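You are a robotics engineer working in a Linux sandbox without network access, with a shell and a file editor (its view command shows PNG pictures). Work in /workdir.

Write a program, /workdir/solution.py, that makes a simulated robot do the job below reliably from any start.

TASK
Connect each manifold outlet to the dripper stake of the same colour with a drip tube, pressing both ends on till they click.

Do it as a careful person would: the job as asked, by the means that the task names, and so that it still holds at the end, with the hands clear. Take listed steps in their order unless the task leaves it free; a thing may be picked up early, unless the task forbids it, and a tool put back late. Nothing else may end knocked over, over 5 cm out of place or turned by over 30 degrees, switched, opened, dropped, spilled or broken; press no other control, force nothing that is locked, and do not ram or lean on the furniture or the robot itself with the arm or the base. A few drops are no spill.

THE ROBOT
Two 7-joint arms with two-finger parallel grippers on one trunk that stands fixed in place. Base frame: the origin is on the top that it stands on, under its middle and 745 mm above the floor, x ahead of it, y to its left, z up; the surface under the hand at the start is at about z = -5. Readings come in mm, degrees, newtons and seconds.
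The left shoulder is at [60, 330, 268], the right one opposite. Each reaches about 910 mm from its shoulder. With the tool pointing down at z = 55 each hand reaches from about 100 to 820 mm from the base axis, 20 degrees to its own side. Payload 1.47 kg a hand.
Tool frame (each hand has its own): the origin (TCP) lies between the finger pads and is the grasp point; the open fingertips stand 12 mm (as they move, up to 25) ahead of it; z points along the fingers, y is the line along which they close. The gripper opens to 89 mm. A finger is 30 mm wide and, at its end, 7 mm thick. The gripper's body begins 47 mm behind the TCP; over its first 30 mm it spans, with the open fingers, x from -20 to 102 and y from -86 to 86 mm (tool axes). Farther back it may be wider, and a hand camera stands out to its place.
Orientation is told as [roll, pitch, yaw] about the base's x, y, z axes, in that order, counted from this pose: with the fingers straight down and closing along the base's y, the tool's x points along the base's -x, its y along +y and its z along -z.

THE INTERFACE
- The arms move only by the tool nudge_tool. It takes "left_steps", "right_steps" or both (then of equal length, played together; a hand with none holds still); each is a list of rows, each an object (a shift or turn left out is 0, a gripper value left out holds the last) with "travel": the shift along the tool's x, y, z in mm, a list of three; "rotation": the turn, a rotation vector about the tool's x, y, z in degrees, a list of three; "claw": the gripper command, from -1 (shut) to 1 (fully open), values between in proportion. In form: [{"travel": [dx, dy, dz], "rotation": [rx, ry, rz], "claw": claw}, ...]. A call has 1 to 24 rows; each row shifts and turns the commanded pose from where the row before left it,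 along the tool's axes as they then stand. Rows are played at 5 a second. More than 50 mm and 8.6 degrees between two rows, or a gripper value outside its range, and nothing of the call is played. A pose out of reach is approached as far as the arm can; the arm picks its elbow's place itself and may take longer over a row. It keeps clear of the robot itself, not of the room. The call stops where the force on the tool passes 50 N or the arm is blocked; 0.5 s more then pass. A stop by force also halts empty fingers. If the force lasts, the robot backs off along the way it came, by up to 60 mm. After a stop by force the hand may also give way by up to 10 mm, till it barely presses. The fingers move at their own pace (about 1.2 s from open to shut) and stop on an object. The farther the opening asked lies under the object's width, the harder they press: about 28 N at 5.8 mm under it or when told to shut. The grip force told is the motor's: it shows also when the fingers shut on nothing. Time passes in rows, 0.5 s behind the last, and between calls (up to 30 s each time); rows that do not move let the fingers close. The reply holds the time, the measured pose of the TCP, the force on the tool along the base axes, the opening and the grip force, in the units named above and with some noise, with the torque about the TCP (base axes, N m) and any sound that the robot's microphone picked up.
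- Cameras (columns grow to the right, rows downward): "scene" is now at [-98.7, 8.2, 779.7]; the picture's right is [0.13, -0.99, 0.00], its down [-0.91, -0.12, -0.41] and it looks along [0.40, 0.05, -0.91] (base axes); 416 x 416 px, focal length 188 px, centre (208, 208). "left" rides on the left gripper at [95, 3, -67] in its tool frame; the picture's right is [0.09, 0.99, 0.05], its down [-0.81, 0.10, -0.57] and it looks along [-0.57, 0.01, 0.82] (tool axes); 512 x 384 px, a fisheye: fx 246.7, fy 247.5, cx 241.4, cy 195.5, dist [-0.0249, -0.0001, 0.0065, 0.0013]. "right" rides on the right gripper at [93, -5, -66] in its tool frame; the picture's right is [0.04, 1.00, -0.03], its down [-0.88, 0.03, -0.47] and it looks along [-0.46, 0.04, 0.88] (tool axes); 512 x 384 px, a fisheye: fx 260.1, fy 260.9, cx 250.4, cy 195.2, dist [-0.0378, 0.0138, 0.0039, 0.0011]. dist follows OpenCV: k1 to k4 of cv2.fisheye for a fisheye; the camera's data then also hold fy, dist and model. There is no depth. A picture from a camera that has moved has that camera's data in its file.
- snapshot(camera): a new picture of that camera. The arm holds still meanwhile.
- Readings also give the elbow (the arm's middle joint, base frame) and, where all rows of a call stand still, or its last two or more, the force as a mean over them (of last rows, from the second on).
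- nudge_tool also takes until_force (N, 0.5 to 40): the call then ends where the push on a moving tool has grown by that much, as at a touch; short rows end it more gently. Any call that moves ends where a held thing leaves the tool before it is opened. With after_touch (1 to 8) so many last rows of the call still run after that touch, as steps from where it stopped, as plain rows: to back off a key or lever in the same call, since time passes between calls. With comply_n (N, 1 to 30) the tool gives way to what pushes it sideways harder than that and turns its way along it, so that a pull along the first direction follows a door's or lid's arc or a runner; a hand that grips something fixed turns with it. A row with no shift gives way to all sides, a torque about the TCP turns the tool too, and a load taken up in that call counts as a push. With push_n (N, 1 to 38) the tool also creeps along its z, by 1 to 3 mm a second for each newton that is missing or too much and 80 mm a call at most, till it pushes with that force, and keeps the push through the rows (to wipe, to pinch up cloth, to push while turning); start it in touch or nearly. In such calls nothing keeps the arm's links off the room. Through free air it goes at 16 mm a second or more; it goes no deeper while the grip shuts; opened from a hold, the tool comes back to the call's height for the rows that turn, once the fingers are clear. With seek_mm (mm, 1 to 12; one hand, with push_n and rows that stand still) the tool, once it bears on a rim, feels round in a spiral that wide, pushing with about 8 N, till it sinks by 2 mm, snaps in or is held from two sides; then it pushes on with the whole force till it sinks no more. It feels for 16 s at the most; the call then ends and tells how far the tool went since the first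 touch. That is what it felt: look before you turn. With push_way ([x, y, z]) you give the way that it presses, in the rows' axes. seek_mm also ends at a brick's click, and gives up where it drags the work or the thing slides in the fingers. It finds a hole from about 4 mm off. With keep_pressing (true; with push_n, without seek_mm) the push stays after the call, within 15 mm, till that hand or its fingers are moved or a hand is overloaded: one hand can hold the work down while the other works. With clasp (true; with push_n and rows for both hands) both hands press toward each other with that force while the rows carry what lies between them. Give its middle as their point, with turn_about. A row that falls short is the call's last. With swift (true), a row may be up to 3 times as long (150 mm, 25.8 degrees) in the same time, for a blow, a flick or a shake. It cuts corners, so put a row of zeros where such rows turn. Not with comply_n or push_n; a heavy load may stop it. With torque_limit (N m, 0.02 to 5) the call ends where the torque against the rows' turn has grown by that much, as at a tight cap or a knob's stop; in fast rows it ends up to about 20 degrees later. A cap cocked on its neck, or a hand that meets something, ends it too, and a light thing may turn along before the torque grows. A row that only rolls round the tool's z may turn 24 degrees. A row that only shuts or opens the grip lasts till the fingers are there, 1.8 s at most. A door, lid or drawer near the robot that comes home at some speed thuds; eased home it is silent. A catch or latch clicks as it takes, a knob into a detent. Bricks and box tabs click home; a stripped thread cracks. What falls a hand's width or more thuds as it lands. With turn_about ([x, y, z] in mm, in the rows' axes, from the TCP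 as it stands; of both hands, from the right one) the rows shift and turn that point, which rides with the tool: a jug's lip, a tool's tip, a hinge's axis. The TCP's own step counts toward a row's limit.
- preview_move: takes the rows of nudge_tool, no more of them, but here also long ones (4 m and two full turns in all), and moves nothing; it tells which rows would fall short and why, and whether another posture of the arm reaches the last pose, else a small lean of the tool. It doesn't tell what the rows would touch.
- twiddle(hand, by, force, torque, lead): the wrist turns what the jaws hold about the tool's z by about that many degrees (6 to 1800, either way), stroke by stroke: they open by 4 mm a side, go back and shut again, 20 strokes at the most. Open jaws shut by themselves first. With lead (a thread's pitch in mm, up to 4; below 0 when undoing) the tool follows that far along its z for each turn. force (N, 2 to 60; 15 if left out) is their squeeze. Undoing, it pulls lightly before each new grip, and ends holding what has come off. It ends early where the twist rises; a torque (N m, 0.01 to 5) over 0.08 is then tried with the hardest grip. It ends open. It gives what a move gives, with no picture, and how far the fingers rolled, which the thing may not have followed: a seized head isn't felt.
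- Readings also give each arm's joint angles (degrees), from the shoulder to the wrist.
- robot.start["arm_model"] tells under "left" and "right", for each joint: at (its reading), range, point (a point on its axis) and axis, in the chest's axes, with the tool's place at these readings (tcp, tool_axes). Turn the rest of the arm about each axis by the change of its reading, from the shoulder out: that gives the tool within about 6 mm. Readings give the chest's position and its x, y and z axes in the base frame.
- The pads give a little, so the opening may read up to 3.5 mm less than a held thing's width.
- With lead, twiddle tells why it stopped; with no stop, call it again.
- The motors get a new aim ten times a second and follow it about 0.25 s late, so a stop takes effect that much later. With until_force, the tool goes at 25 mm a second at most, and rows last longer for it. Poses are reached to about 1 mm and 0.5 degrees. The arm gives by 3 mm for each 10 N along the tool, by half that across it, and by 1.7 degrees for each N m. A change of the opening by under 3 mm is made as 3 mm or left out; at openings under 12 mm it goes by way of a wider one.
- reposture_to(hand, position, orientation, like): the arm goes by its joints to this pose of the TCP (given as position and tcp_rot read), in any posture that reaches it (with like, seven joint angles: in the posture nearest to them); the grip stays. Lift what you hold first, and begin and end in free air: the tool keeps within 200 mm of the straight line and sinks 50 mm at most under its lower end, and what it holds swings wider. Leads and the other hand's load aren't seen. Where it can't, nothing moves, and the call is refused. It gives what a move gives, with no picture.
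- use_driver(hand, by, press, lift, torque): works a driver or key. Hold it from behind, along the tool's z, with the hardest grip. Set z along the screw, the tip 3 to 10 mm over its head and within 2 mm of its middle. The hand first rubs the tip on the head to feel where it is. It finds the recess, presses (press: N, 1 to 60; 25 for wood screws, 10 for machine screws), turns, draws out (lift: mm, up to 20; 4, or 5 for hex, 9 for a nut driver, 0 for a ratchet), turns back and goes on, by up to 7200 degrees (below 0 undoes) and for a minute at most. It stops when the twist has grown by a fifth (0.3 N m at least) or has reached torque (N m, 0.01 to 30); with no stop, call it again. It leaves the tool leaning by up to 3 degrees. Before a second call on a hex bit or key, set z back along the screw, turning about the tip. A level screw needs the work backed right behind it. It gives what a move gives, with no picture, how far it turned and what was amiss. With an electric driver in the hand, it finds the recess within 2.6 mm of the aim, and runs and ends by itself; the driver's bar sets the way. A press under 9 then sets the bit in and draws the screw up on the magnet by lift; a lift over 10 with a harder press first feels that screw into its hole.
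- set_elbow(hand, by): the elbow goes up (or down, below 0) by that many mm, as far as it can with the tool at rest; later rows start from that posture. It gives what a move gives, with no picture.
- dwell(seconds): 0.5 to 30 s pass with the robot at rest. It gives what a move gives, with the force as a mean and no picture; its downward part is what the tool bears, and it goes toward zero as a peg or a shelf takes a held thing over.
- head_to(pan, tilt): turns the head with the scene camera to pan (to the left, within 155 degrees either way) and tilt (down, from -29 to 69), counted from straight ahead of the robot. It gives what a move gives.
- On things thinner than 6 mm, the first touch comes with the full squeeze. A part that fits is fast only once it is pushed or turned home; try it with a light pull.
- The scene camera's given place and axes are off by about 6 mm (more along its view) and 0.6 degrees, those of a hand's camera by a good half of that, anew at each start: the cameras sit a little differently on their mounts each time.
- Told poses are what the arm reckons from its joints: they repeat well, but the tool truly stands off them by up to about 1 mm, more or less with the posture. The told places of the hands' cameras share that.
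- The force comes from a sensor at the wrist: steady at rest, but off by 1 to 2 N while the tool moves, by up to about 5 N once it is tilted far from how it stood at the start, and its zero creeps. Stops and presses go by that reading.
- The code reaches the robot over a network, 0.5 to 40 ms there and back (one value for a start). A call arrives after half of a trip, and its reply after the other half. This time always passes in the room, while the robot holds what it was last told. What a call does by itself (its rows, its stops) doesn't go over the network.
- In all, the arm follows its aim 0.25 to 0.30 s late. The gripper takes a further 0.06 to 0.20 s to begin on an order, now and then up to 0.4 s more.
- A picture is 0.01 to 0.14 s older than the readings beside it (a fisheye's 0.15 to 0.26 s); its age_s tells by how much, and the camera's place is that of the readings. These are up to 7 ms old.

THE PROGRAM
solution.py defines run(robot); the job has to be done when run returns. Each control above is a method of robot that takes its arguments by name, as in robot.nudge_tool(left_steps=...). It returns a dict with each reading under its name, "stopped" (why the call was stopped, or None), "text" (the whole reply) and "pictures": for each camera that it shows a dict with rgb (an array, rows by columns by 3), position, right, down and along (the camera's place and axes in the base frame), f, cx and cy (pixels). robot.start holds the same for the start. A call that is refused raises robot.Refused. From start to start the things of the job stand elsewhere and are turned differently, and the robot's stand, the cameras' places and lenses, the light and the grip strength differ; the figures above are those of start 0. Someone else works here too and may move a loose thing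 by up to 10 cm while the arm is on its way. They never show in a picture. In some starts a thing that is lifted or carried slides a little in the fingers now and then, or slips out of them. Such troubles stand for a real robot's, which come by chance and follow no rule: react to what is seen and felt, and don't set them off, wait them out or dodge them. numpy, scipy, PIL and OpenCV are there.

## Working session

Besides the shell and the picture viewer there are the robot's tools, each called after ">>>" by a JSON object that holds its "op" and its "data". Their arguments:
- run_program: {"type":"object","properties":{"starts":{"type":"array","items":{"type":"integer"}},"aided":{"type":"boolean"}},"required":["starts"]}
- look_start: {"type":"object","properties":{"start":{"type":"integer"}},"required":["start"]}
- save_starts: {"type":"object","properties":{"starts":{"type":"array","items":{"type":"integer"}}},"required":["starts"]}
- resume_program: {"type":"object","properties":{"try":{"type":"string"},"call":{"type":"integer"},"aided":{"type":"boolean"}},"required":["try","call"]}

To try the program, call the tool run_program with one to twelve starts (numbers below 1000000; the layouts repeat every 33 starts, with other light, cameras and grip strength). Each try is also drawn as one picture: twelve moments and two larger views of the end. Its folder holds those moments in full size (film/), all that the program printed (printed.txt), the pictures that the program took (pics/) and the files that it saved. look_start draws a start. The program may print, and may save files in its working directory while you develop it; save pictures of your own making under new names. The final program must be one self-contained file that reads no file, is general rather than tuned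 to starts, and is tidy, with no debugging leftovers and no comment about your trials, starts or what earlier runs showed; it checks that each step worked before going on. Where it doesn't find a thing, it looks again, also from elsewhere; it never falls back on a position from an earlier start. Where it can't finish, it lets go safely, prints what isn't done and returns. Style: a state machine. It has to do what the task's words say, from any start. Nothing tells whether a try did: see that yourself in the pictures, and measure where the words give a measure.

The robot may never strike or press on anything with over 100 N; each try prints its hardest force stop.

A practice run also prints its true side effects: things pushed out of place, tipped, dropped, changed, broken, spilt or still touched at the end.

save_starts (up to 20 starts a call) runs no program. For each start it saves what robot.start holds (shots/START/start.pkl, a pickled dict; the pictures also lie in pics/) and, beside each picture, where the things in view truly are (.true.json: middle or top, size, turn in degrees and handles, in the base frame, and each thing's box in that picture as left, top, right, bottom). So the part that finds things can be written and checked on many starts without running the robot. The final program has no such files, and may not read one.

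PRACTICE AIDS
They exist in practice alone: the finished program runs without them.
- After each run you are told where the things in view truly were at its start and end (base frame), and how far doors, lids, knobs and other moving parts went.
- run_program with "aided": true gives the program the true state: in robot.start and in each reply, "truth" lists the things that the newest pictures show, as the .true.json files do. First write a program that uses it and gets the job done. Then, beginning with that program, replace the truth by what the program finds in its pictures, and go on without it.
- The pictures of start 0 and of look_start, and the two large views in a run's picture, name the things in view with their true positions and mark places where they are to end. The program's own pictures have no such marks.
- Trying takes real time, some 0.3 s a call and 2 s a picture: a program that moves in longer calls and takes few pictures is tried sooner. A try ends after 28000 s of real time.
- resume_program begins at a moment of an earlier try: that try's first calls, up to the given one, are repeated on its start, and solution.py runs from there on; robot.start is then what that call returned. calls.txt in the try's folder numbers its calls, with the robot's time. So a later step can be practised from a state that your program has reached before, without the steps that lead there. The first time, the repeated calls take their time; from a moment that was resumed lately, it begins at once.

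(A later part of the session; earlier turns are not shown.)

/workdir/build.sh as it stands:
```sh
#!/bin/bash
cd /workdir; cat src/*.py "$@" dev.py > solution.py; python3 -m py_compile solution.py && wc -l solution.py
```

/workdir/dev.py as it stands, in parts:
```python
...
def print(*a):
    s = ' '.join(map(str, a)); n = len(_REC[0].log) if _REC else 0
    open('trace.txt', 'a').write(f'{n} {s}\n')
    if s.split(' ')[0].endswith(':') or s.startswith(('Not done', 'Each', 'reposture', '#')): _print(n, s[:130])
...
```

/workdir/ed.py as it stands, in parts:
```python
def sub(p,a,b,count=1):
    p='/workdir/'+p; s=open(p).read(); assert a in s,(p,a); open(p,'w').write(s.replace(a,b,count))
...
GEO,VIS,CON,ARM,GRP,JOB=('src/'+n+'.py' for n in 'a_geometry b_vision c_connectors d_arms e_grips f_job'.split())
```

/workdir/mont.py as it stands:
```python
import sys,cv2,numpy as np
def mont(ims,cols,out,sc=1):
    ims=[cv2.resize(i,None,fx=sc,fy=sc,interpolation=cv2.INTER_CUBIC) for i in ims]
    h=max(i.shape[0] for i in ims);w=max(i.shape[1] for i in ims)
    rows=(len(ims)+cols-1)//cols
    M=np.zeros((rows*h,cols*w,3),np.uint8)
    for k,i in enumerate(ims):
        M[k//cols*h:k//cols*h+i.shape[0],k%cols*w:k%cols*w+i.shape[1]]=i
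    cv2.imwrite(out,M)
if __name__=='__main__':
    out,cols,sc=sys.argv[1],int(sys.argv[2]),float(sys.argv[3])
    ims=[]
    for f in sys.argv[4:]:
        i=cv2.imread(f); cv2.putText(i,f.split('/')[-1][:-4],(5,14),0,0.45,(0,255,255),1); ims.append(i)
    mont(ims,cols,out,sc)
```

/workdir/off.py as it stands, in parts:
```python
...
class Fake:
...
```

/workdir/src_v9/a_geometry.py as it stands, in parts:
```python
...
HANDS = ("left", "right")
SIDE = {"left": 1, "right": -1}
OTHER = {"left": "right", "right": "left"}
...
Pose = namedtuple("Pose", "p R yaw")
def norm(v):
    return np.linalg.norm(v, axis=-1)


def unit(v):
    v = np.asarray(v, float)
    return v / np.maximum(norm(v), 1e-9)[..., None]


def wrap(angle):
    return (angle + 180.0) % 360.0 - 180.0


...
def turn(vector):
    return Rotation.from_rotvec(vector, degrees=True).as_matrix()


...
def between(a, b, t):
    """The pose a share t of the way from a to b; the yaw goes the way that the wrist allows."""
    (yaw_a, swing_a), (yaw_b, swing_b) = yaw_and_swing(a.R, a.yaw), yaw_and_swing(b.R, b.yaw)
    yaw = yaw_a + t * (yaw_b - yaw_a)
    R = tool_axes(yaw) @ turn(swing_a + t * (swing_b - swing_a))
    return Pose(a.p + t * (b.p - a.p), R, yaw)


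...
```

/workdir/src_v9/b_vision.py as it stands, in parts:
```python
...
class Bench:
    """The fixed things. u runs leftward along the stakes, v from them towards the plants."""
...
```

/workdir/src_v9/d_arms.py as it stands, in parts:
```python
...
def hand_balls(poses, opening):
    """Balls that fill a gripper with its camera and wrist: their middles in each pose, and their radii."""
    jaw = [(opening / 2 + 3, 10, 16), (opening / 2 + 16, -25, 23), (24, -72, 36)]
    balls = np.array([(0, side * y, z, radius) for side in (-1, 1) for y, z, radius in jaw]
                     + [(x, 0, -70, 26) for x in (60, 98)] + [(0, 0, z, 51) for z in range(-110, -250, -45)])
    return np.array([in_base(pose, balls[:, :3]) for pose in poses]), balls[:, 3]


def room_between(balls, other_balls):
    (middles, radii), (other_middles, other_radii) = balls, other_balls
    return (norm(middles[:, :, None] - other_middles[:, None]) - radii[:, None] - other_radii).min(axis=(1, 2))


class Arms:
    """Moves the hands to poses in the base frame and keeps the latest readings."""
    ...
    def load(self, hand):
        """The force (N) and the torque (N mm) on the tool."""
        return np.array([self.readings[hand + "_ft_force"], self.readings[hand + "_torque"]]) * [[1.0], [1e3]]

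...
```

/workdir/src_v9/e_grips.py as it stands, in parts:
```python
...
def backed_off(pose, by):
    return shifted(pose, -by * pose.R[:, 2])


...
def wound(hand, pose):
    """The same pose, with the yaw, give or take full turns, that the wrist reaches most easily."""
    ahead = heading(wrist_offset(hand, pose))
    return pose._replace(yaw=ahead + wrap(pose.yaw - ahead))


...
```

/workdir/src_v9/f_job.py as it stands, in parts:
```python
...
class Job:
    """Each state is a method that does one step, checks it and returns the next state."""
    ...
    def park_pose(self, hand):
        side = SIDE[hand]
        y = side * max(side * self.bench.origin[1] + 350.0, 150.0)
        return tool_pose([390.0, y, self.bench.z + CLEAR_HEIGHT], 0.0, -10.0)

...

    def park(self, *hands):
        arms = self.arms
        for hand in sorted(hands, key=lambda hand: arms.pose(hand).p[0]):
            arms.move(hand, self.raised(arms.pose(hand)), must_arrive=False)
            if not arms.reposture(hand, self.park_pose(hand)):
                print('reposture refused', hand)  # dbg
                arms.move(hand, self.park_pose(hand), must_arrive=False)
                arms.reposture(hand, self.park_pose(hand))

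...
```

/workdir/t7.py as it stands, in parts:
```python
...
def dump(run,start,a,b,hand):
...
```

```bash
cd /workdir && cat src/e_grips.py
```

```text
# ---------------------------------------------------------------- grips

LEAN = 45.0                             # between the tool and a connector held for mounting
MOUNT_GRIP = Connector(np.array([8.2, 0.0, 19.5]), turn([0.0, LEAN, 0.0]) @ UP)     # in the tool's frame
CLEAR_HEIGHT = 320.0                    # of the TCP over the bench, for travelling

Pick = namedtuple("Pick", "hand target yaw lean opening merit")


def gripper_points(opening):
    """Points on the gripper's hull, in the tool's frame."""
    half = opening / 2
    layers = [((-15, 0, 15), (half, half + 8), FINGERTIP), ((-15, 15), (half + 14,), 0.0),
              ((-15, 15), (half + 38,), -30.0), ((-32, 32), (20, 55), -61.0),
              ((60, 102), (15,), -47.0), ((-57, 120), (20,), -85.0), ((-57, 50), (45,), -130.0)]
    return np.array([(x, side * y, z) for xs, ys, z in layers for x, y, side in product(xs, ys, (-1, 1))])


def backed_off(pose, by):
    return shifted(pose, -by * pose.R[:, 2])


def wrist_offset(hand, pose):
    """From the shoulder to the wrist, as seen from above."""
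    return (backed_off(pose, 250.0).p - SHOULDER[hand])[:2]


def wound(hand, pose):
    """The same pose, with the yaw, give or take full turns, that the wrist reaches most easily."""
    ahead = heading(wrist_offset(hand, pose))
    return pose._replace(yaw=ahead + wrap(pose.yaw - ahead))


def pick_pose(bench, target, yaw, lean):
    """The pose with the fingertips at the bench top on both sides of a lying connector or stretch."""
    corner = np.array([15.0 * np.sign(lean), 0.0, FINGERTIP])
    place = target.centre + np.sign(lean) * min(12.0, 170.0 / max(abs(lean), 1.0)) * toward(yaw)
    return tool_pose(at_height(place, bench.z), yaw, lean, point=corner)


def finger_spots(pick):
    """For each finger, points beside the target where it comes down."""
    along = pick.target.centre + np.outer((-12.0, -6.0, 0.0, 6.0, 12.0), pick.target.mouth)
    return [along + side * (pick.opening / 2 + 4.0) * np.cross(UP, pick.target.mouth) for side in (-1, 1)]


def finger_room(pose, opening, others):
    """How far the fingers stay from other connectors and the tubes' ends."""
    fingers = np.array(list(product(np.linspace(-15, 15, 5), np.outer((-1, 1), opening / 2 + np.array([0, 7.5])).flat,
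                                    np.linspace(0.0, FINGERTIP, 4))))
    along = np.arange(-45.0, 11.0, 5.0)
    gaps = [norm(in_base(pose, fingers)[:, None] - other.centre - np.outer(along, other.mouth))
            - np.where(along < -16.0, TUBE_RADIUS, BODY_RADIUS) for other in others]
    return np.min(gaps, initial=np.inf)


def possible_picks(bench, targets, favoured_hand, tried):
    """Ways to pick up a tube that keep the gripper clear, the most promising first."""
    picks = []
    for seen, tailward, hand, flip in product(targets, (0.0, 8.0, 16.0), HANDS, (0.0, 180.0)):
        if tailward and (seen.radius == TUBE_RADIUS or bench.clearance(seen.centre) > 35.0):
            continue
        target = seen._replace(centre=seen.centre - tailward * seen.mouth)
        others = [other for other in targets if other is not seen and other.radius == BODY_RADIUS
                  and norm(other.centre - target.centre) < 120.0]
        worth = 20.0 * target.score - 1.5 * tailward - 5.0 * (flip != 0.0) - 18.0 * (hand != favoured_hand)
        worth -= 40.0 * (SIDE[hand] * bench.local(target.centre)[0] < -100.0)
        ways = product((0.0, -18.0, 18.0, -32.0, 32.0, -45.0, -55.0), (38.0, 30.0, 25.0, 22.0))
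        if target.radius == TUBE_RADIUS:
            from_end = min((norm(other.centre - target.centre) for other in others), default=120.0)
            worth -= 48.0 + 0.2 * max(from_end, 60.0)       # a grip on the tube itself may kink or fold it
            ways = product((0.0, -18.0, 18.0), (20.0,))
        elif not target.radius:
            worth, others = worth - 48.0, []
            ways = product((0.0, -18.0, 18.0, -32.0, 32.0), (50.0,))
        for lean, opening in ways:
            pose = wound(hand, pick_pose(bench, target, heading(target.mouth) + flip, lean))
            wrist = wrist_offset(hand, pose)
            winding = abs(pose.yaw - heading(wrist))
            room = min(bench.clearance(in_base(pose, gripper_points(opening))).min(),
                       finger_room(pose, opening, others))
            merit = worth + min(room, 16.0) + 1.2 * min(room, opening / 2 - target.radius)
            merit -= 0.008 * lean ** 2 + 0.2 * max(0.0, winding - 110.0)
            merit -= 0.4 * max(0.0, 220.0 - norm(wrist)) + 0.1 * max(0.0, norm(wrist) - 520.0)
            merit -= sum(15.0 + 10.0 * (old.hand == hand and abs(old.yaw - pose.yaw) < 30.0 and old.lean == lean)
                         for old in tried if norm(old.target.centre - target.centre) < 14.0)
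            if room > 2.0 and winding < 172.0 and 130.0 < norm(wrist) < 780.0:
                picks.append(Pick(hand, target, pose.yaw, lean, opening, merit))
    return sorted(picks, key=lambda pick: -pick.merit)


def steepness(grip):
    """How steeply the tube leaves an upright tool."""
    return np.degrees(np.arcsin(grip.mouth[2]))


def carrying_pose(hand, grip, place, mouth_yaw, most_lean):
    """The pose that holds a connector at a place, as near to level as the lean allows."""
    lean = min(steepness(grip), most_lean)
    if grip.mouth[0] > 0:
        return tool_pose(place, mouth_yaw, -lean, point=grip.centre)
    return tool_pose(place, mouth_yaw - SIDE[hand] * 180.0, lean, point=grip.centre)


def holding_poses(bench, hand, grip, mouth_yaw):
    """Ways to hold a tube out over the bare strip behind the planter, as (pose, where its end hangs)."""
    side = SIDE[hand]
    u = side * np.clip(110.0 - side * bench.point(0.0, STRIP, 0.0)[1], -70.0, 300.0)
    for farthest, most_lean in ((600.0, 25.0), (570.0, 25.0), (570.0, 12.0), (540.0, 12.0), (520.0, 0.0)):
        v = STRIP - np.clip(bench.point(u, STRIP, 0.0)[0] - farthest, 0.0, 65.0)
        hanging = bench.point(u, v, 140.0)
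        held = hanging + 75.0 * toward(mouth_yaw) + (200.0 - 1.4 * max(steepness(grip) - most_lean, 0.0)) * UP
        yield carrying_pose(hand, grip, held, mouth_yaw, most_lean), hanging


def better_holding_poses(pose, connector, places, outward):
    """Turns and shifts a holding pose so that the connector seen hangs at a place, tilted least outward."""
    changes = sorted((0.0, -25.0, 25.0, -50.0, 50.0), key=lambda change: 0.002 * abs(change)
                     + abs(connector.mouth @ toward(outward - change)))
    for change, hanging in product(changes, places):
        R = turn(change * UP)
        yield Pose(hanging + R @ (pose.p - connector.centre), R @ pose.R, pose.yaw + change), hanging


def taking_pose(connector, yaw, righted):
    """The pose to grip a hanging connector; the share `righted` of its sideways tilt is left to the jaws."""
    sideways = toward(yaw + 90.0)
    way = connector.mouth - righted * (connector.mouth @ sideways) * sideways
    return tool_pose(connector.centre, yaw, LEAN, way, MOUNT_GRIP.centre)


def keeps_clear(bench, pose):
    """Whether an open gripper in this pose, and the wrist behind it, stay off the bench and its things."""
    hull = in_base(pose, gripper_points(64.0))
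    wrist = in_base(pose, np.outer((-200.0, -280.0), UP))
    return (bench.clearance(hull).min() > 5.0 and hull[:, 2].min() > bench.z + 15.0
            and bench.clearance(wrist).min() > 40.0 and angle_between(pose.R[:, 2], -UP) < 82.0)


def laying_paths(bench, hand, grip):
    """Ways to trail a held tube along the bare strip and set its end down there."""
    side = SIDE[hand]
    trail = ((0, 170, 290), (10, STRIP, 210), (150, STRIP, 50), (150, STRIP, grip.radius + 3))
    for aside, most_lean in product((0.0, 60.0, -60.0, 120.0, -120.0), (LEAN, 30.0, 15.0, 0.0)):
        places = [bench.point(bench.ahead + side * (aside + along), v, height) for along, v, height in trail]
        path = [carrying_pose(hand, grip, place, bench.yaw + side * 90.0, most_lean) for place in places]
        if keeps_clear(bench, path[-2]) or aside == -120.0:
            yield path


def protrusion(view):
    """How much farther than meant a held connector stands out of the jaws, by the hand's own picture."""
    along = np.arange(-28.0, 36.1, 0.5)
    front = MOUNT_GRIP.centre + 7.0 * np.cross([0.0, 1.0, 0.0], MOUNT_GRIP.mouth)
    strip = front + along[:, None, None] * MOUNT_GRIP.mouth + np.outer((-4.0, 0.0, 4.0), (0.0, 1.0, 0.0))
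    rgb = view.at(view.rgb, in_base(view.tool, strip))
    gap = colour_gap(rgb[4:], rgb[:-4]).mean(axis=1)
    shifts = np.arange(-8.0, 16.1, 0.5)
    ends, inside = (np.interp(shifts[:, None] + offsets, along[2:-2], gap / (gap + 0.25))
                    for offsets in ([-BODY_HALF, BODY_HALF], np.arange(-11.0, 11.1)))
    return shifts[np.argmax(ends.sum(axis=1) - inside.max(axis=1))]


# ---------------------------------------------------------------- where the hands stand to fit a tube

End = namedtuple("End", "top yaw")      # a port, and the yaw of the hand that serves it


@dataclass
class Stance:
    stake: int
    stake_hand: str
    ends: dict                          # an End for each hand
    cost: float
    clashes: np.ndarray                 # added cost for each other tube, if that is fitted earlier
    crowded: bool                       # the hands would touch, so that they have to take turns
    previewed: bool = False


def mount_pose(end, height=0.0):
    """The pose that holds a connector upright, its mouth at a height over a collar."""
    return tool_pose(end.top + (height + BODY_HALF) * UP, end.yaw, LEAN, point=MOUNT_GRIP.centre)


def probing_spots(yaw):
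    """Shifts at which to feel for a barb, most of them along the jaws, where a grip is least exact."""
    lattice = [2.8 * np.array([i + j / 2, 0.866 * j]) for i, j in product(range(-4, 5), range(-2, 3))]
    spots = sorted(lattice, key=lambda spot: norm(spot * [1.0, 1.6]))[:21]
    spots.insert(2, spots[0])           # the middle again, once the height of the rim is known
    return (np.array(spots) - [0.5, 0.0]) @ toward(yaw + np.array([0.0, 90.0]))


def ways_to_lean(bench, hand, top, best_yaw, swings, row_end):
    """(cost, End) for a hand at a port. Its camera hangs low, so it stays before the row or past its end."""
    for swing in swings:
        pose = wound(hand, mount_pose(End(top, bench.yaw + best_yaw + swing)))
        camera = bench.local(top + 113.0 * toward(pose.yaw))
        gripper = top[:2] + np.outer((120.0, 190.0), toward(pose.yaw)[:2])
        own, other, mast = (norm(gripper - at[:2]) for at in (SHOULDER[hand], SHOULDER[OTHER[hand]], FEET[2]))
        cost = 0.4 * abs(swing) + max(0.0, 230.0 - own[-1]) + 0.5 * max(0.0, own[-1] - 520.0)
        cost += 0.6 * max(0.0, 230.0 - other.min()) + 0.4 * max(0.0, 60.0 - mast.min())
        if abs(camera[0]) > row_end[0] or camera[1] < row_end[1]:
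            yield cost, End(top, pose.yaw)


def clashes(bench, partners, end):
    """How deep, seen from above, each fitted tube would reach into the gripper that serves a port."""
    offsets = np.linspace(bench.stakes, bench.outlets[partners], 12) - end.top
    along, across = offsets @ toward(end.yaw), offsets @ toward(end.yaw + 90.0)
    half_width = np.interp(along, (0.0, 8.0, 30.0, 55.0, 180.0, 200.0), (0.0, 30.0, 54.0, 63.0, 63.0, 0.0))
    return np.maximum(half_width - np.abs(across), 0.0).max(axis=0)


def possible_stances(bench, partners, stake):
    stances = []
    for hand in HANDS:
        side, top = SIDE[hand], bench.stakes[stake]
        at_stake = ways_to_lean(bench, hand, top, side * 108.0, side * np.array([0, -6, -20, -40]), (230, -20))
        at_outlet = ways_to_lean(bench, OTHER[hand], bench.outlets[partners[stake]], 180.0,
                                 np.outer((10, 30, 50, 65, 80, 95, 110), (-1, 1)).ravel(), (150, -160))
        for (stake_cost, stake_end), (outlet_cost, outlet_end) in product(at_stake, at_outlet):
            cost = 2.0 * stake_cost + outlet_cost - 0.15 * side * bench.local(top)[0]
            depth = clashes(bench, partners, stake_end) + clashes(bench, partners, outlet_end)
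            room, = room_between(*(hand_balls([mount_pose(end)], 2.0 * BODY_RADIUS) for end in (stake_end, outlet_end)))
            crowded = room < 2.0 * HAND_GAP + 1.0
            cost += 20.0 * crowded + 1.5 * max(0.0, 40.0 - room)
            stances.append(Stance(stake, hand, {hand: stake_end, OTHER[hand]: outlet_end},
                                  cost, depth ** 2 / 15.0, crowded))
    return stances


def best_order(stances, joined, busier_hand):
    """The cheapest stances for the stakes not yet joined, in the order to take them."""
    @cache
    def rest(done):
        plans = []
        for stake in set(range(PAIRS)) - done:
            costs = [stance.cost + stance.clashes[list(done)].sum() + 8.0 * (stance.stake_hand != busier_hand)
                     for stance in stances[stake]]
            cost, later = rest(done | {stake})
            plans.append((cost + min(costs), [stances[stake][np.argmin(costs)]] + later))
        return min(plans, key=lambda plan: plan[0], default=(0.0, []))

    return rest(frozenset(joined))[1]


def mounting_paths(bench, stance, poses, head_start, swerve):
    """For both hands, the way from these poses over the flowers and down to just over their ports.

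    The outlet's hand first swerves towards the robot by that much, to pass the other's wrist.
    """
    goals = {hand: mount_pose(end, BARB + 16.0) for hand, end in stance.ends.items()}
    aside = np.mean([poses[hand].p - goals[hand].p for hand in HANDS], axis=0) @ bench.u
    paths = {}
    for hand, goal in goals.items():
        if stance.crowded and hand == stance.stake_hand:
            goal = shifted(goal, 45.0 * bench.v + 45.0 * UP + 30.0 * SIDE[hand] * bench.u)
        above = goal._replace(p=at_height(goal.p, bench.z + 265.0))
        yaw = poses[hand].yaw + head_start * (goal.yaw - poses[hand].yaw)
        behind = tool_pose(above.p + (1.0 - head_start) * aside * bench.u + 150.0 * bench.v, yaw, LEAN)
        start = shifted(poses[hand], swerve * (0.3 * UP if hand == stance.stake_hand else -0.2 * UP - bench.v))
        paths[hand] = [start, behind, above, shifted(goal, 25.0 * UP), goal]
    return paths
```

```bash
cd /workdir && cat tail.py t36.py t53.py off.py | head -150; python t36.py 045 241; python t36.py 043 208
```

```text
exec(open('/workdir/off.py').read())
import re
A,V=load(sys.argv[1],sys.argv[2] if sys.argv[2]!='-' else None)
for spec in sys.argv[3:]:
  a,_,b=spec.partition(':'); a=int(a); b=int(b or a)
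  for i,(n,k,r,note) in list(enumerate(A.log))[a-1:b]:
    if n in('dwell','snapshot'): continue
    s=f"{i+1} {note['state']} "+(n[:7]+' ' if n!='nudge_tool' else '')+' '.join(f'{a[0]}{len(b)}' if 'steps' in a else f'{a}={b}' for a,b in k.items() if not isinstance(b,list) or 'steps' in a)
    if 'left_position' in r:
        A.readings=r
        for h in HANDS:
            if h+'_steps' in k or k.get('hand')==h: s+=f" |{A.pose(h).p.round().astype(int)} y{A.pose(h).yaw:.0f} J{np.array(r[h+'_joint angles']).round().astype(int)} o{A.opening(h):.0f}"+(f' F{A.load(h)[0].round()}' if norm(A.load(h)[0])>2 else '')
        s+=' '+' '.join(f'{a}: {b}' for a,b in r.items() if b and not a.startswith(('left_','right_','left joints','right joints','stopped in','chest','head p','time','text','pictures','truth')))[:230]
    elif n=='preview_move': s+=' '+r['text'][:260]
    print(re.sub(' +',' ',s).replace('[ ','['))
exec(open('/workdir/off.py').read())
A,V=load(*sys.argv[1:3])
for i,(n,k,r,note) in enumerate(A.log):
    if r.get('stopped') and ('limit' in r['stopped'] or 'blocked' in r['stopped']): print(i+1,note['state'],{a:b for a,b in k.items() if 'steps' not in a},r['stopped'][:200])
# replays the hand-gap check on the planned and the real ways to the ports
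exec(open('/workdir/off.py').read())
import collections
C=collections.Counter(); P=np.array([2,0,1,4,3]); bad=[]
for d in sorted(glob.glob('runs/04[03]_start*')+glob.glob('runs/038_start*')):
    st,log=pickle.load(open(d+'/log.pkl','rb')); J=Job(Fake(st)); A=J.arms; last=None; park=None
    for i,(n,k,r,note) in enumerate(log):
        if note is not last and note['state'] in('approach','bring'):
            b=J.bench=Bench(note['tops']); E={h:End(*e) for h,e in note['ends'].items()}
            sh=max(HANDS,key=lambda h:E[h].top[2]); s=int(np.argmin(norm(b.stakes-E[sh].top)))
            S=min((t for t in possible_stances(b,P,s) if t.stake_hand==sh),key=lambda t:sum(abs(t.ends[h].yaw-E[h].yaw) for h in HANDS))
            if note['state']=='bring':
                A.winding={sh:SIDE[sh]*90,OTHER[sh]:E[OTHER[sh]].yaw}; poses={h:A.pose(h) for h in HANDS}
            else:
                A.winding={h:0 for h in HANDS}; o=OTHER[sh]
                pose,hanging=list(holding_poses(b,o,MOUNT_GRIP,J.mouth_yaw(o,MOUNT_GRIP,S)))[-1]; poses={o:pose,sh:tool_pose(hanging,b.yaw+SIDE[sh]*90.,LEAN)}
            res=''.join(str(int(A.stay_apart({h:p[:3]+[shifted(p[-1],-30*UP),backed_off(p[-1],30.)] for h,p in mounting_paths(b,S,poses,hs,sw).items()},16.4))) for hs,sw in product((0,.5,1),(0,55)))
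            C[note['state'],res]+=1
            if res[:2]=='00': bad.append((d[5:],i,note['state'],s,sh[0],round(E[sh].yaw-b.yaw),round(E[OTHER[sh]].yaw-b.yaw),S.crowded,res))
        last=note
        if 'left_position' in r: A.readings=r
print(C); print(*bad[:25],sep='\n')
import pickle,glob,sys,json
for f in sorted(glob.glob('/workdir/src/*.py')): exec(compile(open(f).read(),f,'exec'))
from mont import mont
np.set_printoptions(precision=1,suppress=True,linewidth=220)
class Fake:
    def __init__(s,st): s.start=st
def load(run,start=None):
    d=glob.glob(f'/workdir/runs/{int(run):03d}_'+('*' if start is None else f'start{start}'))[0]
    st,log=pickle.load(open(d+'/log.pkl','rb')); A=Arms(Fake(st)); V=[]
    for i,(n,k,r,note) in enumerate(log):
        if 'left_position' in r: A.readings=r
        if n=='snapshot' and k['camera']!='scene':
            h=k['camera']; pic=r['pictures'][h]
            if pic['rgb'].ndim<3: pic=dict(pic,rgb=cv2.imdecode(pic['rgb'],1))
            if note: A.mounting[h][:]=note['mounting'][h]
            v=View(pic,A.mounting[h],A.pose(h),A.opening(h)); v.hand=h; v.truth=r.get('truth'); v.call=i; v.note=note; v.readings=A.readings; V.append(v)
    A.dir=d; A.log=log
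    return A,V
def bgr(v): return np.ascontiguousarray(v.rgb[...,::-1].clip(0,255)).astype(np.uint8)
def crop(v,c,half=40,txt=None):
    p=v.project(c.centre).round().astype(int); k=160/(2*half)*1.5
    im=cv2.copyMakeBorder(bgr(v),100,100,100,100,0)[p[1]+100-half:p[1]+100+half,p[0]+100-half:p[0]+100+half]
    im=cv2.resize(im,None,fx=k,fy=k,interpolation=cv2.INTER_CUBIC)
    for q in cylinder_outline(v,c.centre,c.mouth,BODY_RADIUS,BODY_HALF).pixels:
        cv2.circle(im,tuple(np.round((q-p+half+.5)*k-.5).astype(int)),1,(0,0,255),-1)
    if txt: cv2.putText(im,txt,(2,12),0,0.42,(0,255,255),1)
    return im
def tnear(v,p):
    T=[t for t in v.truth or [] if t['name']=='tube connector']
    return min(T,key=lambda t:norm(np.array(t['centre'])-p)) if T else None
def groups(V,state):
    G=[];last=None
    for v in V:
        if v.note['state']==state:
            if v.note is not last: G.append([])
            G[-1].append(v)
        last=v.note
    return G
676 release {'hand': 'right', 'position': [390.0, -611.9877601701749, 313.11977428218665], 'orientation': [0.0, 10.000000000000002, -179.99999999999997], 'like': [-40.5141657491782, -20.0, 0.0, 120.0, 0.0, 80.0, -40.5141657491782]} stopped (left hand): the force on the tool passed its limit at 72 N (the readings are from after the stop) (hand on the other arm); the commanded pose is now the measured one
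639 press {} stopped in row 1 (left hand): the arm was blocked; the commanded pose is now the measured one
733 release {'hand': 'right', 'position': [390.0, -612.4945652592888, 312.52485874176466], 'orientation': [0.0, 10.000000000000002, -179.99999999999997], 'like': [-40.56498495030864, -20.0, 0.0, 120.0, 0.0, 80.0, -40.56498495030864]} stopped (left hand): the arm was blocked (arm near the other arm); the commanded pose is now the measured one
913 hold_out {} stopped in row 17 (left hand): the force on the tool passed its limit at 60 N (the readings are from after the stop) (hand on the other arm); the commanded pose is now the measured one
```

```bash
cd /workdir && python tail.py 045 241 660:690; echo; python tail.py 043 208 720:745
```

```text
660 press l1 |[326 -256 117] y-259 J[62 28 9 111 83 3 88] o16 F[1. -3. 21.] heard: snap
661 press l1 |[326 -256 117] y-259 J[62 28 9 111 82 3 89] o16 F[-1. 1. 20.] 
662 press l1 |[326 -256 117] y-259 J[62 28 9 111 83 2 88] o16 F[0. 0. 23.] 
663 press l1 |[326 -256 117] y-259 J[64 27 7 112 73 3 98] o16 F[-2. 1. 24.] 
664 press l1 |[326 -256 117] y-259 J[64 27 7 112 73 3 98] o16 F[-0. 1. 22.] 
665 release l1 |[326 -256 117] y-259 J[64 27 7 112 73 3 98] o32 
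666 release preview l2 every row is in reach
667 release l9 |[304 -153 223] y-259 J[69 -3 -5 136 42 13 127] o32 
668 release l5 until_force=4.0 |[304 -153 248] y-259 J[67 -5 -4 135 35 16 134] o32 
669 release l2 |[305 -152 313] y-259 J[63 -11 -2 130 24 26 144] o32 
670 release r1 |[205 -205 79] y-230 J[20 -26 68 167 -15 59 -40] o32 
671 release preview r2 every row is in reach
672 release r9 |[127 -113 191] y-230 J[38 -21 58 142 -13 89 -37] o32 
673 release r12 until_force=4.0 |[127 -112 248] y-230 J[41 -27 53 136 -13 97 -44] o32 
674 release r2 |[126 -113 314] y-230 J[42 -31 48 129 -14 106 -51] o32 
675 release r1 |[126 -113 313] y-230 J[42 -30 49 129 -15 106 -50] o32 
676 release repostu hand=right |[249 -237 374] y86 J[-22 -40 27 120 14 116 -86] o32 stopped: stopped (left hand): the force on the tool passed its limit at 72 N (the readings are from after the stop) (hand on the other arm); the commanded pose is now the measured one stops so far: 1, the hardest at 72 N stopped (
677 release r1 |[249 -235 375] y87 J[-22 -40 28 120 13 116 -86] o32 stops so far: 1, the hardest at 72 N
678 release preview r2 every row is in reach
679 release l1 |[307 -150 311] y-258 J[63 -11 -2 130 24 26 144] o32 F[0. 2. -2.] stops so far: 1, the hardest at 72 N
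680 release preview l2 every row is in reach
681 release r1 |[249 -235 375] y87 J[-22 -40 28 120 13 116 -86] o32 stops so far: 1, the hardest at 72 N
682 release repostu hand=right |[390 -612 313] y0 J[-50 -15 5 120 9 68 -48] o32 stops so far: 1, the hardest at 72 N
683 release l1 |[307 -151 313] y-258 J[63 -10 -2 129 23 27 145] o32 stops so far: 1, the hardest at 72 N
684 release repostu hand=left |[390 150 314] y0 J[31 -28 0 131 -6 67 34] o32 stops so far: 1, the hardest at 72 N

720 press l1 |[325 -406 122] y-258 J[67 48 6 83 14 6 156] o16 F[1. -0. 5.] stops so far: 1
721 press l1 |[325 -407 122] y-258 J[67 48 6 83 14 7 157] o16 F[0. 3. 5.] stops so far: 1
722 release l1 |[325 -406 122] y-258 J[66 48 6 83 15 6 156] o32 stops so far: 1
723 release preview l2 every row is in reach
724 release l9 |[301 -300 236] y-258 J[59 18 11 111 16 9 156] o32 stops so far: 1
725 release l3 until_force=4.0 |[301 -300 248] y-258 J[60 18 11 111 15 10 156] o32 stops so far: 1
726 release l2 |[302 -300 312] y-258 J[61 13 8 106 12 20 160] o32 stops so far: 1
727 release r1 |[205 -303 81] y-245 J[45 -32 26 178 -24 66 -34] o32 stops so far: 1
728 release preview r2 every row is in reach
729 release r9 |[155 -195 192] y-245 J[53 -29 32 153 -12 92 -34] o32 stops so far: 1
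730 release r12 until_force=4.0 |[155 -196 248] y-245 J[53 -34 30 147 -13 102 -39] o32 stops so far: 1
731 release r2 |[155 -195 313] y-245 J[53 -37 28 138 -16 111 -45] o32 stops so far: 1
732 release r1 |[155 -195 313] y-245 J[53 -37 28 138 -16 111 -45] o32 stops so far: 1
733 release repostu hand=right |[116 -95 308] y-259 J[57 -46 22 139 1 89 -29] o32 stopped: stopped (left hand): the arm was blocked (arm near the other arm); the commanded pose is now the measured one stops so far: 2 stopped (left hand): the arm was blocked (arm near the other arm); the commanded pose is now th
734 release r1 |[117 -97 304] y-259 J[57 -46 22 140 1 89 -29] o32 stops so far: 2
735 release preview r2 every row is in reach
736 release l1 |[302 -300 312] y-258 J[61 13 8 106 12 20 160] o32 stops so far: 2
737 release preview l2 every row is in reach
738 release r1 |[117 -97 312] y-259 J[57 -46 22 138 1 90 -29] o32 stops so far: 2
739 release repostu hand=right |[390 -613 313] y0 J[-49 -14 5 120 9 68 -48] o32 stops so far: 2
740 release l1 |[302 -300 313] y-258 J[61 13 8 106 12 20 160] o32 stops so far: 2
741 release repostu hand=left |[390 150 313] y0 J[32 -27 0 131 -6 68 34] o32 stops so far: 2
```

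```bash
cd /workdir && grep -l arm_model *.py; grep -h -A12 arm_model t4*.py t5*.py | head -40; python - <<'E'
import pickle,glob
st,log=pickle.load(open(glob.glob('runs/045_start241')[0]+'/log.pkl','rb'))
print(st['arm_model']['left'])
E
ls runs | cut -d_ -f1 | uniq -c | tail -15
```

```text
lib0.py
t47.py
print([ (j['range']) for j in A.robot.start['arm_model']['right']['joints']] if hasattr(A,'robot') and isinstance(A.robot.start['arm_model']['right'],dict) and 'joints' in A.robot.start['arm_model']['right'] else '')
{'at': [47.46, 8.01, 4.16, 89.4, -0.58, 82.61, -128.39], 'range': [[-175.0, 175.0], [-116.0, 118.0], [-175.0, 175.0], [-3.0, 181.0], [-175.0, 175.0], [-95.0, 178.0], [-175.0, 175.0]], 'point': [[60.0, 330.0, 0.0], [60.0, 330.0, 0.0], [87.6, 299.9, 290.2], [119.9, 259.1, 282.9], [337.3, -14.6, 315.6], [337.3, -14.6, 315.6], [384.5, -74.2, 218.6]], 'axis': [[0.0, 0.0, -1.0], [0.7369, 0.6761, 0.0], [-0.0942, 0.1027, -0.9902], [0.7835, 0.6213, -0.0101], [-0.6151, 0.7779, 0.1287], [0.7844, 0.6203, -0.0001], [0.0002, -0.0001, 1.0]], 'slides': [False, False, False, False, False, False, False], 'tcp': [384.4, -74.2, 68.8], 'tool_axes': [[-1.0, 0.001, 0.0002], [0.001, 1.0, 0.0001], [-0.0002, 0.0001, -1.0]]}
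      1 031
      1 032
      1 033
     10 034
      1 035
      1 036
      1 037
     12 038
     12 039
     12 040
      1 041
      1 042
     12 043
      1 044
     12 045
```

```bash
cd /workdir && cat > t54.py <<'E'
# which hand should go to its parking place first?
exec(open('/workdir/off.py').read())
def fk(model,chest,q):
    P=np.array(model['point'],float); AX=np.array(model['axis'],float); R=np.eye(3); t=np.zeros(3); pts=[]
    for p,a,d in zip(P,AX,np.array(q)-model['at']):
        pts.append(R@p+t); r=turn(unit(a)*d); t=t+R@(p-r@p); R=R@r
    return np.array(pts)+chest,Pose(R@model['tcp']+t+chest,R@np.array(model['tool_axes']).T,0.)
def balls(model,chest,qs,op):
    M=[]
    for q in qs:
        pts,pose=fk(model,chest,q); m,r=hand_balls([pose],op)
        arm=np.vstack([np.linspace(pts[3],pts[4],8),np.linspace(pts[4],pts[6],3)])
        M.append(np.vstack([m[0],arm]))
    return np.array(M),np.r_[r,[48]*11]
rows=[]
for d in sorted(glob.glob('runs/04[035]_start*')+glob.glob('runs/03[48]_start*')):
    st,log=pickle.load(open(d+'/log.pkl','rb')); A=Arms(Fake(st)); chest=np.array(st['chest position']); 
    reps=[]
    for i,(n,k,r,note) in enumerate(log):
        if n=='reposture_to' and 'left_position' in r: reps.append((i,k['hand'],A.readings,r,note,k))
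        if 'left_position' in r: A.readings=r
    for a,b in zip(reps,reps[1:]+[None]):
        if a[4]['state'] not in('release','recover'): continue
        if not(a[3]['stopped'] or b and b[4] is a[4] and a[1]!=b[1]): continue
        A.readings=a[2]; bench=Bench(a[4]['tops']); J=Job(Fake(st)); J.bench=bench
        q0={h:np.array(a[2][h+'_joint angles']) for h in HANDS}
        q1={h:next((np.array(x[3][h+'_joint angles']) for x in reps if x[0]>=a[0] and x[1]==h and not x[3]['stopped']),None) for h in HANDS}
        if any(q is None for q in q1.values()): continue
        gap={}
        for h in HANDS:
            o=OTHER[h]; M=st['arm_model']
            g1=room_between(balls(M[h],chest,np.linspace(q0[h],q1[h],30),32),balls(M[o],chest,[q0[o]],32))
            g2=room_between(balls(M[o],chest,np.linspace(q0[o],q1[o],30),32),balls(M[h],chest,[q1[h]],32))
            gap[h]=min(g1.min(),g2.min()); g0=g1[0]
        rows.append(dict(d=d[5:],i=a[0]+1,state=a[4]['state'],first=a[1],gap=gap,g0=g0,poses={h:A.pose(h) for h in HANDS},park={h:J.park_pose(h) for h in HANDS},stopped=a[3]['stopped'],q0=q0,q1=q1))
pickle.dump([{k:({h:tuple(p) for h,p in v.items()} if k in('poses','park') else v) for k,v in r.items()} for r in rows],open('parks.pkl','wb'))
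print(len(rows))
for r in sorted(rows,key=lambda r:r['gap'][r['first']])[:25]:
    print(r['d'],r['i'],r['state'][:3],r['first'][0],'g0',round(r['g0']),'used',round(r['gap'][r['first']]),'other',round(r['gap'][OTHER[r['first']]]),*[f"{r['poses'][h].p[:2].round()} {wrap(r['poses'][h].yaw):.0f}" for h in HANDS],bool(r['stopped']))
E
python t54.py
```

```text
364
043_start208 733 rel r g0 21 used -85 other 21 [ 302. -300.] 102 [ 155. -195.] 115 True
045_start241 676 rel r g0 85 used -85 other 85 [ 305. -152.] 101 [ 126. -113.] 130 True
043_start208 1140 rel r g0 89 used -84 other 70 [ 305. -146.] 101 [ 121. -102.] 129 False
045_start242 586 rel l g0 50 used -79 other 50 [177. 172.] -121 [317. 100.] -107 False
043_start208 739 rel r g0 32 used -78 other 32 [ 302. -300.] 102 [117. -97.] 101 False
038_start76 388 rel r g0 52 used -75 other 52 [ 290. -146.] 108 [ 134. -122.] 130 False
040_start59 296 rel r g0 96 used -70 other 96 [ 342. -196.] 116 [ 143. -147.] 144 False
045_start257 263 rel r g0 80 used -63 other 80 [ 333. -180.] 116 [ 141. -147.] 144 False
045_start290 311 rel r g0 88 used -62 other 88 [ 340. -196.] 116 [ 152. -155.] 144 False
045_start224 313 rel r g0 78 used -58 other 78 [ 336. -184.] 116 [ 154. -156.] 144 False
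040_start54 670 rel r g0 137 used -58 other 57 [332.  -8.] 102 [118. -55.] 164 False
045_start208 690 rel r g0 59 used -57 other 59 [ 303. -138.] 101 [ 138. -125.] 130 False
043_start208 1318 rel r g0 90 used -52 other 90 [293. -74.] 107 [ 107. -103.] 150 False
045_start208 861 rel r g0 82 used -49 other 82 [290. -69.] 108 [ 114. -106.] 150 False
038_start76 539 rel r g0 84 used -48 other 84 [292. -66.] 107 [ 114. -106.] 149 False
045_start241 855 rel r g0 94 used -44 other 94 [293. -76.] 107 [ 93. -94.] 150 False
045_start285 563 rel r g0 134 used -43 other 134 [323. -83.] 102 [ 104. -104.] 165 False
040_start87 283 rel r g0 41 used -43 other 41 [ 329. -146.] 96 [ 183. -174.] 109 False
034_start49 206 rel r g0 76 used -43 other 76 [ 312. -115.] 102 [ 139. -149.] 124 False
043_start214 209 rel r g0 63 used -42 other 63 [ 311. -113.] 102 [ 145. -143.] 125 False
045_start290 658 rel r g0 112 used -41 other 112 [309. -57.] 116 [107. -95.] 164 False
043_start248 210 rel r g0 68 used -39 other 68 [ 316. -114.] 111 [ 155. -165.] 134 False
045_start208 1043 rel r g0 135 used -39 other 64 [291.  14.] 107 [ 126. -160.] 130 False
045_start242 897 rel l g0 94 used -38 other 94 [112.  77.] -156 [299.  35.] -114 False
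040_start54 231 rel r g0 38 used -38 other 38 [ 327. -154.] 96 [ 183. -177.] 109 False
```

```bash
cd /workdir && cat > t55.py <<'E'
exec(open('/workdir/off.py').read())
R=pickle.load(open('parks.pkl','rb'))
for r in R:
    for k in('poses','park'): r[k]={h:Pose(*p) for h,p in r[k].items()}
def report(name,rule):
    g=np.array([r['gap'][rule(r)] for r in R]); print(f'{name:28s}',[(t,int((g<t).sum())) for t in(-60,-40,-20,0,20,40)])
    return g
report('used',lambda r:r['first'])
report('best',lambda r:max(HANDS,key=r['gap'].get))
report('far x first',lambda r:max(HANDS,key=lambda h:r['poses'][h].p[0]))
report('nearest to park',lambda r:min(HANDS,key=lambda h:norm(r['poses'][h].p-r['park'][h].p)))
for b in(100,250,400):
    report(f'wrist {b} nearest to park',lambda r:min(HANDS,key=lambda h:norm(backed_off(r['poses'][h],b).p-backed_off(r['park'][h],b).p)))
    report(f'wrist {b} outward',lambda r:max(HANDS,key=lambda h:SIDE[h]*backed_off(r['poses'][h],b).p[1]))
report('leans outward',lambda r:max(HANDS,key=lambda h:-SIDE[h]*r['poses'][h].R[1,2]))
def away(r,h,b=0):
    p=r['poses']; return unit(r['park'][h].p-p[h].p)@unit(backed_off(p[OTHER[h]],b).p-backed_off(p[h],b).p)
for b in(0,100,250): report(f'away {b}',lambda r:min(HANDS,key=lambda h:away(r,h,b)))
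def straight(r,h):
    p=r['poses'][h]; g=r['park'][h]
    w=wound(h,p)
    return room_between(hand_balls([between(w,g,t) for t in np.linspace(0,1,20)],32),hand_balls([r['poses'][OTHER[h]]],32)).min()
g=report('straight room',lambda r:max(HANDS,key=lambda h:(round(straight(r,h)),r['poses'][h].p[0])))
g=report('straight room near',lambda r:max(HANDS,key=lambda h:(round(straight(r,h)),-r['poses'][h].p[0])))
g=report('far x first',lambda r:max(HANDS,key=lambda h:r['poses'][h].p[0]))
for i in np.argsort(g)[:14]:
    r=R[i]; print(r['d'],r['i'],r['state'][:3],round(r['g0']),{h[0]:round(v) for h,v in r['gap'].items()},*[f"{r['poses'][h].p[:2].round()} {wrap(r['poses'][h].yaw):.0f}" for h in HANDS])
E
python t55.py
```

```text
used                         [(-60, 9), (-40, 21), (-20, 50), (0, 62), (20, 80), (40, 99)]
best                         [(-60, 0), (-40, 0), (-20, 2), (0, 3), (20, 4), (40, 8)]
far x first                  [(-60, 0), (-40, 0), (-20, 2), (0, 3), (20, 4), (40, 8)]
nearest to park              [(-60, 0), (-40, 0), (-20, 2), (0, 3), (20, 4), (40, 8)]
wrist 100 nearest to park    [(-60, 0), (-40, 0), (-20, 2), (0, 3), (20, 4), (40, 8)]
wrist 100 outward            [(-60, 9), (-40, 20), (-20, 44), (0, 53), (20, 62), (40, 68)]
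wrist 250 nearest to park    [(-60, 0), (-40, 0), (-20, 2), (0, 3), (20, 4), (40, 8)]
wrist 250 outward            [(-60, 5), (-40, 6), (-20, 8), (0, 9), (20, 10), (40, 12)]
wrist 400 nearest to park    [(-60, 0), (-40, 0), (-20, 2), (0, 3), (20, 4), (40, 8)]
wrist 400 outward            [(-60, 1), (-40, 1), (-20, 3), (0, 4), (20, 5), (40, 8)]
leans outward                [(-60, 0), (-40, 0), (-20, 2), (0, 3), (20, 4), (40, 8)]
away 0                       [(-60, 0), (-40, 0), (-20, 2), (0, 3), (20, 4), (40, 8)]
away 100                     [(-60, 0), (-40, 0), (-20, 2), (0, 3), (20, 4), (40, 8)]
away 250                     [(-60, 0), (-40, 0), (-20, 2), (0, 3), (20, 4), (40, 8)]
straight room                [(-60, 0), (-40, 0), (-20, 2), (0, 3), (20, 4), (40, 8)]
straight room near           [(-60, 0), (-40, 0), (-20, 4), (0, 6), (20, 12), (40, 18)]
far x first                  [(-60, 0), (-40, 0), (-20, 2), (0, 3), (20, 4), (40, 8)]
043_start226 607 rec -33 {'l': -33, 'r': -37} [433. -64.] 132 [484. -95.] 163
043_start226 612 rec -32 {'l': -32, 'r': -35} [426. -42.] 124 [474. -82.] 164
045_start241 682 rel -16 {'l': -16, 'r': -16} [ 307. -150.] 102 [ 249. -235.] 87
038_start74 212 rel 42 {'l': 8, 'r': -34} [285.  90.] 96 [86. 53.] 138
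043_start208 733 rel 21 {'l': 21, 'r': -85} [ 302. -300.] 102 [ 155. -195.] 115
034_start83 1291 rec 23 {'l': 23, 'r': 23} [482. -36.] 113 [ 524. -113.] -176
043_start208 739 rel 32 {'l': 32, 'r': -78} [ 302. -300.] 102 [117. -97.] 101
040_start54 231 rel 38 {'l': 38, 'r': -38} [ 327. -154.] 96 [ 183. -177.] 109
040_start87 283 rel 41 {'l': 41, 'r': -43} [ 329. -146.] 96 [ 183. -174.] 109
040_start149 352 rel 43 {'l': 43, 'r': -26} [ 326. -102.] 106 [ 213. -201.] 119
045_start242 586 rel 50 {'l': -79, 'r': 50} [177. 172.] -121 [317. 100.] -107
043_start209 379 rel 50 {'l': -31, 'r': 50} [179. 171.] -120 [313.  90.] -108
043_start229 488 rel 50 {'l': 50, 'r': 50} [124. -70.] 176 [ 349. -286.] -102
038_start104 390 rel 51 {'l': 51, 'r': 50} [328. 152.] 109 [227.  67.] 171
```

```bash
cd /workdir && cat ed.py | head -20; python - <<'E'
from ed import *
sub(JOB,'''    def park(self, *hands):
        arms = self.arms
        for hand in sorted(hands, key=lambda hand: arms.pose(hand).p[0]):
''','''    def park(self, *hands):
        """The farther hand goes first, since the nearer one would swing through its place."""
        arms = self.arms
        for hand in sorted(hands, key=lambda hand: -arms.pose(hand).p[0]):
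''')
E
grep -n -A10 'def park(self' src/f_job.py; cat mkres2.py
```

```text
def sub(p,a,b,count=1):
    p='/workdir/'+p; s=open(p).read(); assert a in s,(p,a); open(p,'w').write(s.replace(a,b,count))
def span(p,a,b,new):
    p='/workdir/'+p; s=open(p).read(); i=s.index(a); j=s.index(b,i) if b else len(s); open(p,'w').write(s[:i]+new+s[j:])
GEO,VIS,CON,ARM,GRP,JOB=('src/'+n+'.py' for n in 'a_geometry b_vision c_connectors d_arms e_grips f_job'.split())
82:    def park(self, *hands):
83-        """The farther hand goes first, since the nearer one would swing through its place."""
84-        arms = self.arms
85-        for hand in sorted(hands, key=lambda hand: -arms.pose(hand).p[0]):
86-            arms.move(hand, self.raised(arms.pose(hand)), must_arrive=False)
87-            if not arms.reposture(hand, self.park_pose(hand)):
88-                print('reposture refused', hand)  # dbg
89-                arms.move(hand, self.park_pose(hand), must_arrive=False)
90-                arms.reposture(hand, self.park_pose(hand))
91-
92-    def back_out(self, hand):
# mkres2.py run start call state : resumes with grips, stance and joined stakes taken from the log
import sys,pickle,re,numpy as np
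run,st,call,state,*extra=sys.argv[1:]; d=f'runs/{int(run):03d}_start{st}'
s,log=pickle.load(open(d+'/log.pkl','rb')); n=log[int(call)][3]
L=[l.split() for l in open(d+'/trace.txt') if int(l.split()[0])<=int(call)]
joined=[int(l[2]) for l in L if l[1]=='joined']; plan=[l[2] for l in L if l[1]=='plan'][-1]
R=lambda x: f'np.array({x.tolist()})' if isinstance(x,np.ndarray) else repr(float(x))
grips='{'+', '.join(f"{h!r}: "+('MOUNT_GRIP' if abs(g[0][0]-8.2)<1e-9 else 'Connector('+', '.join(map(R,g))+')') for h,g in n['grips'].items())+'}'
open('eres.py','w').write(f'''

def run(robot):
    job = Job(robot); job.bench = Bench(np.array({n['tops'].tolist()})); job.partners = np.array([2, 0, 1, 4, 3])
    for h, m in { {h:m.tolist() for h,m in n['mounting'].items()} }.items(): job.arms.mounting[h][:] = m
    job.stances = [possible_stances(job.bench, job.partners, stake) for stake in range(PAIRS)]
    job.joined = set({joined}); job.survey = job.{state}
    yaws = { {h:float(e[1]) for h,e in n['ends'].items()} }
    job.stance = min((s for s in job.stances[{plan[0]}] if s.stake_hand[0] == '{plan[1]}'), key=lambda s: sum(abs(s.ends[h].yaw - yaws[h]) for h in HANDS))
    job.grips = {grips}; job.mountable = {{h for h, g in job.grips.items() if g is MOUNT_GRIP}}
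    job.pick = Pick('right', MOUNT_GRIP, 0, 0, 38, 0); job.hanging = np.array({np.array(n['hanging']).tolist()})
    {'; '.join(extra) or 'pass'}
    job.run()
''')
print(n['state'],joined,plan,grips[:200])
```

```bash
cd /workdir && ./build.sh
```

```text
1761 solution.py
```

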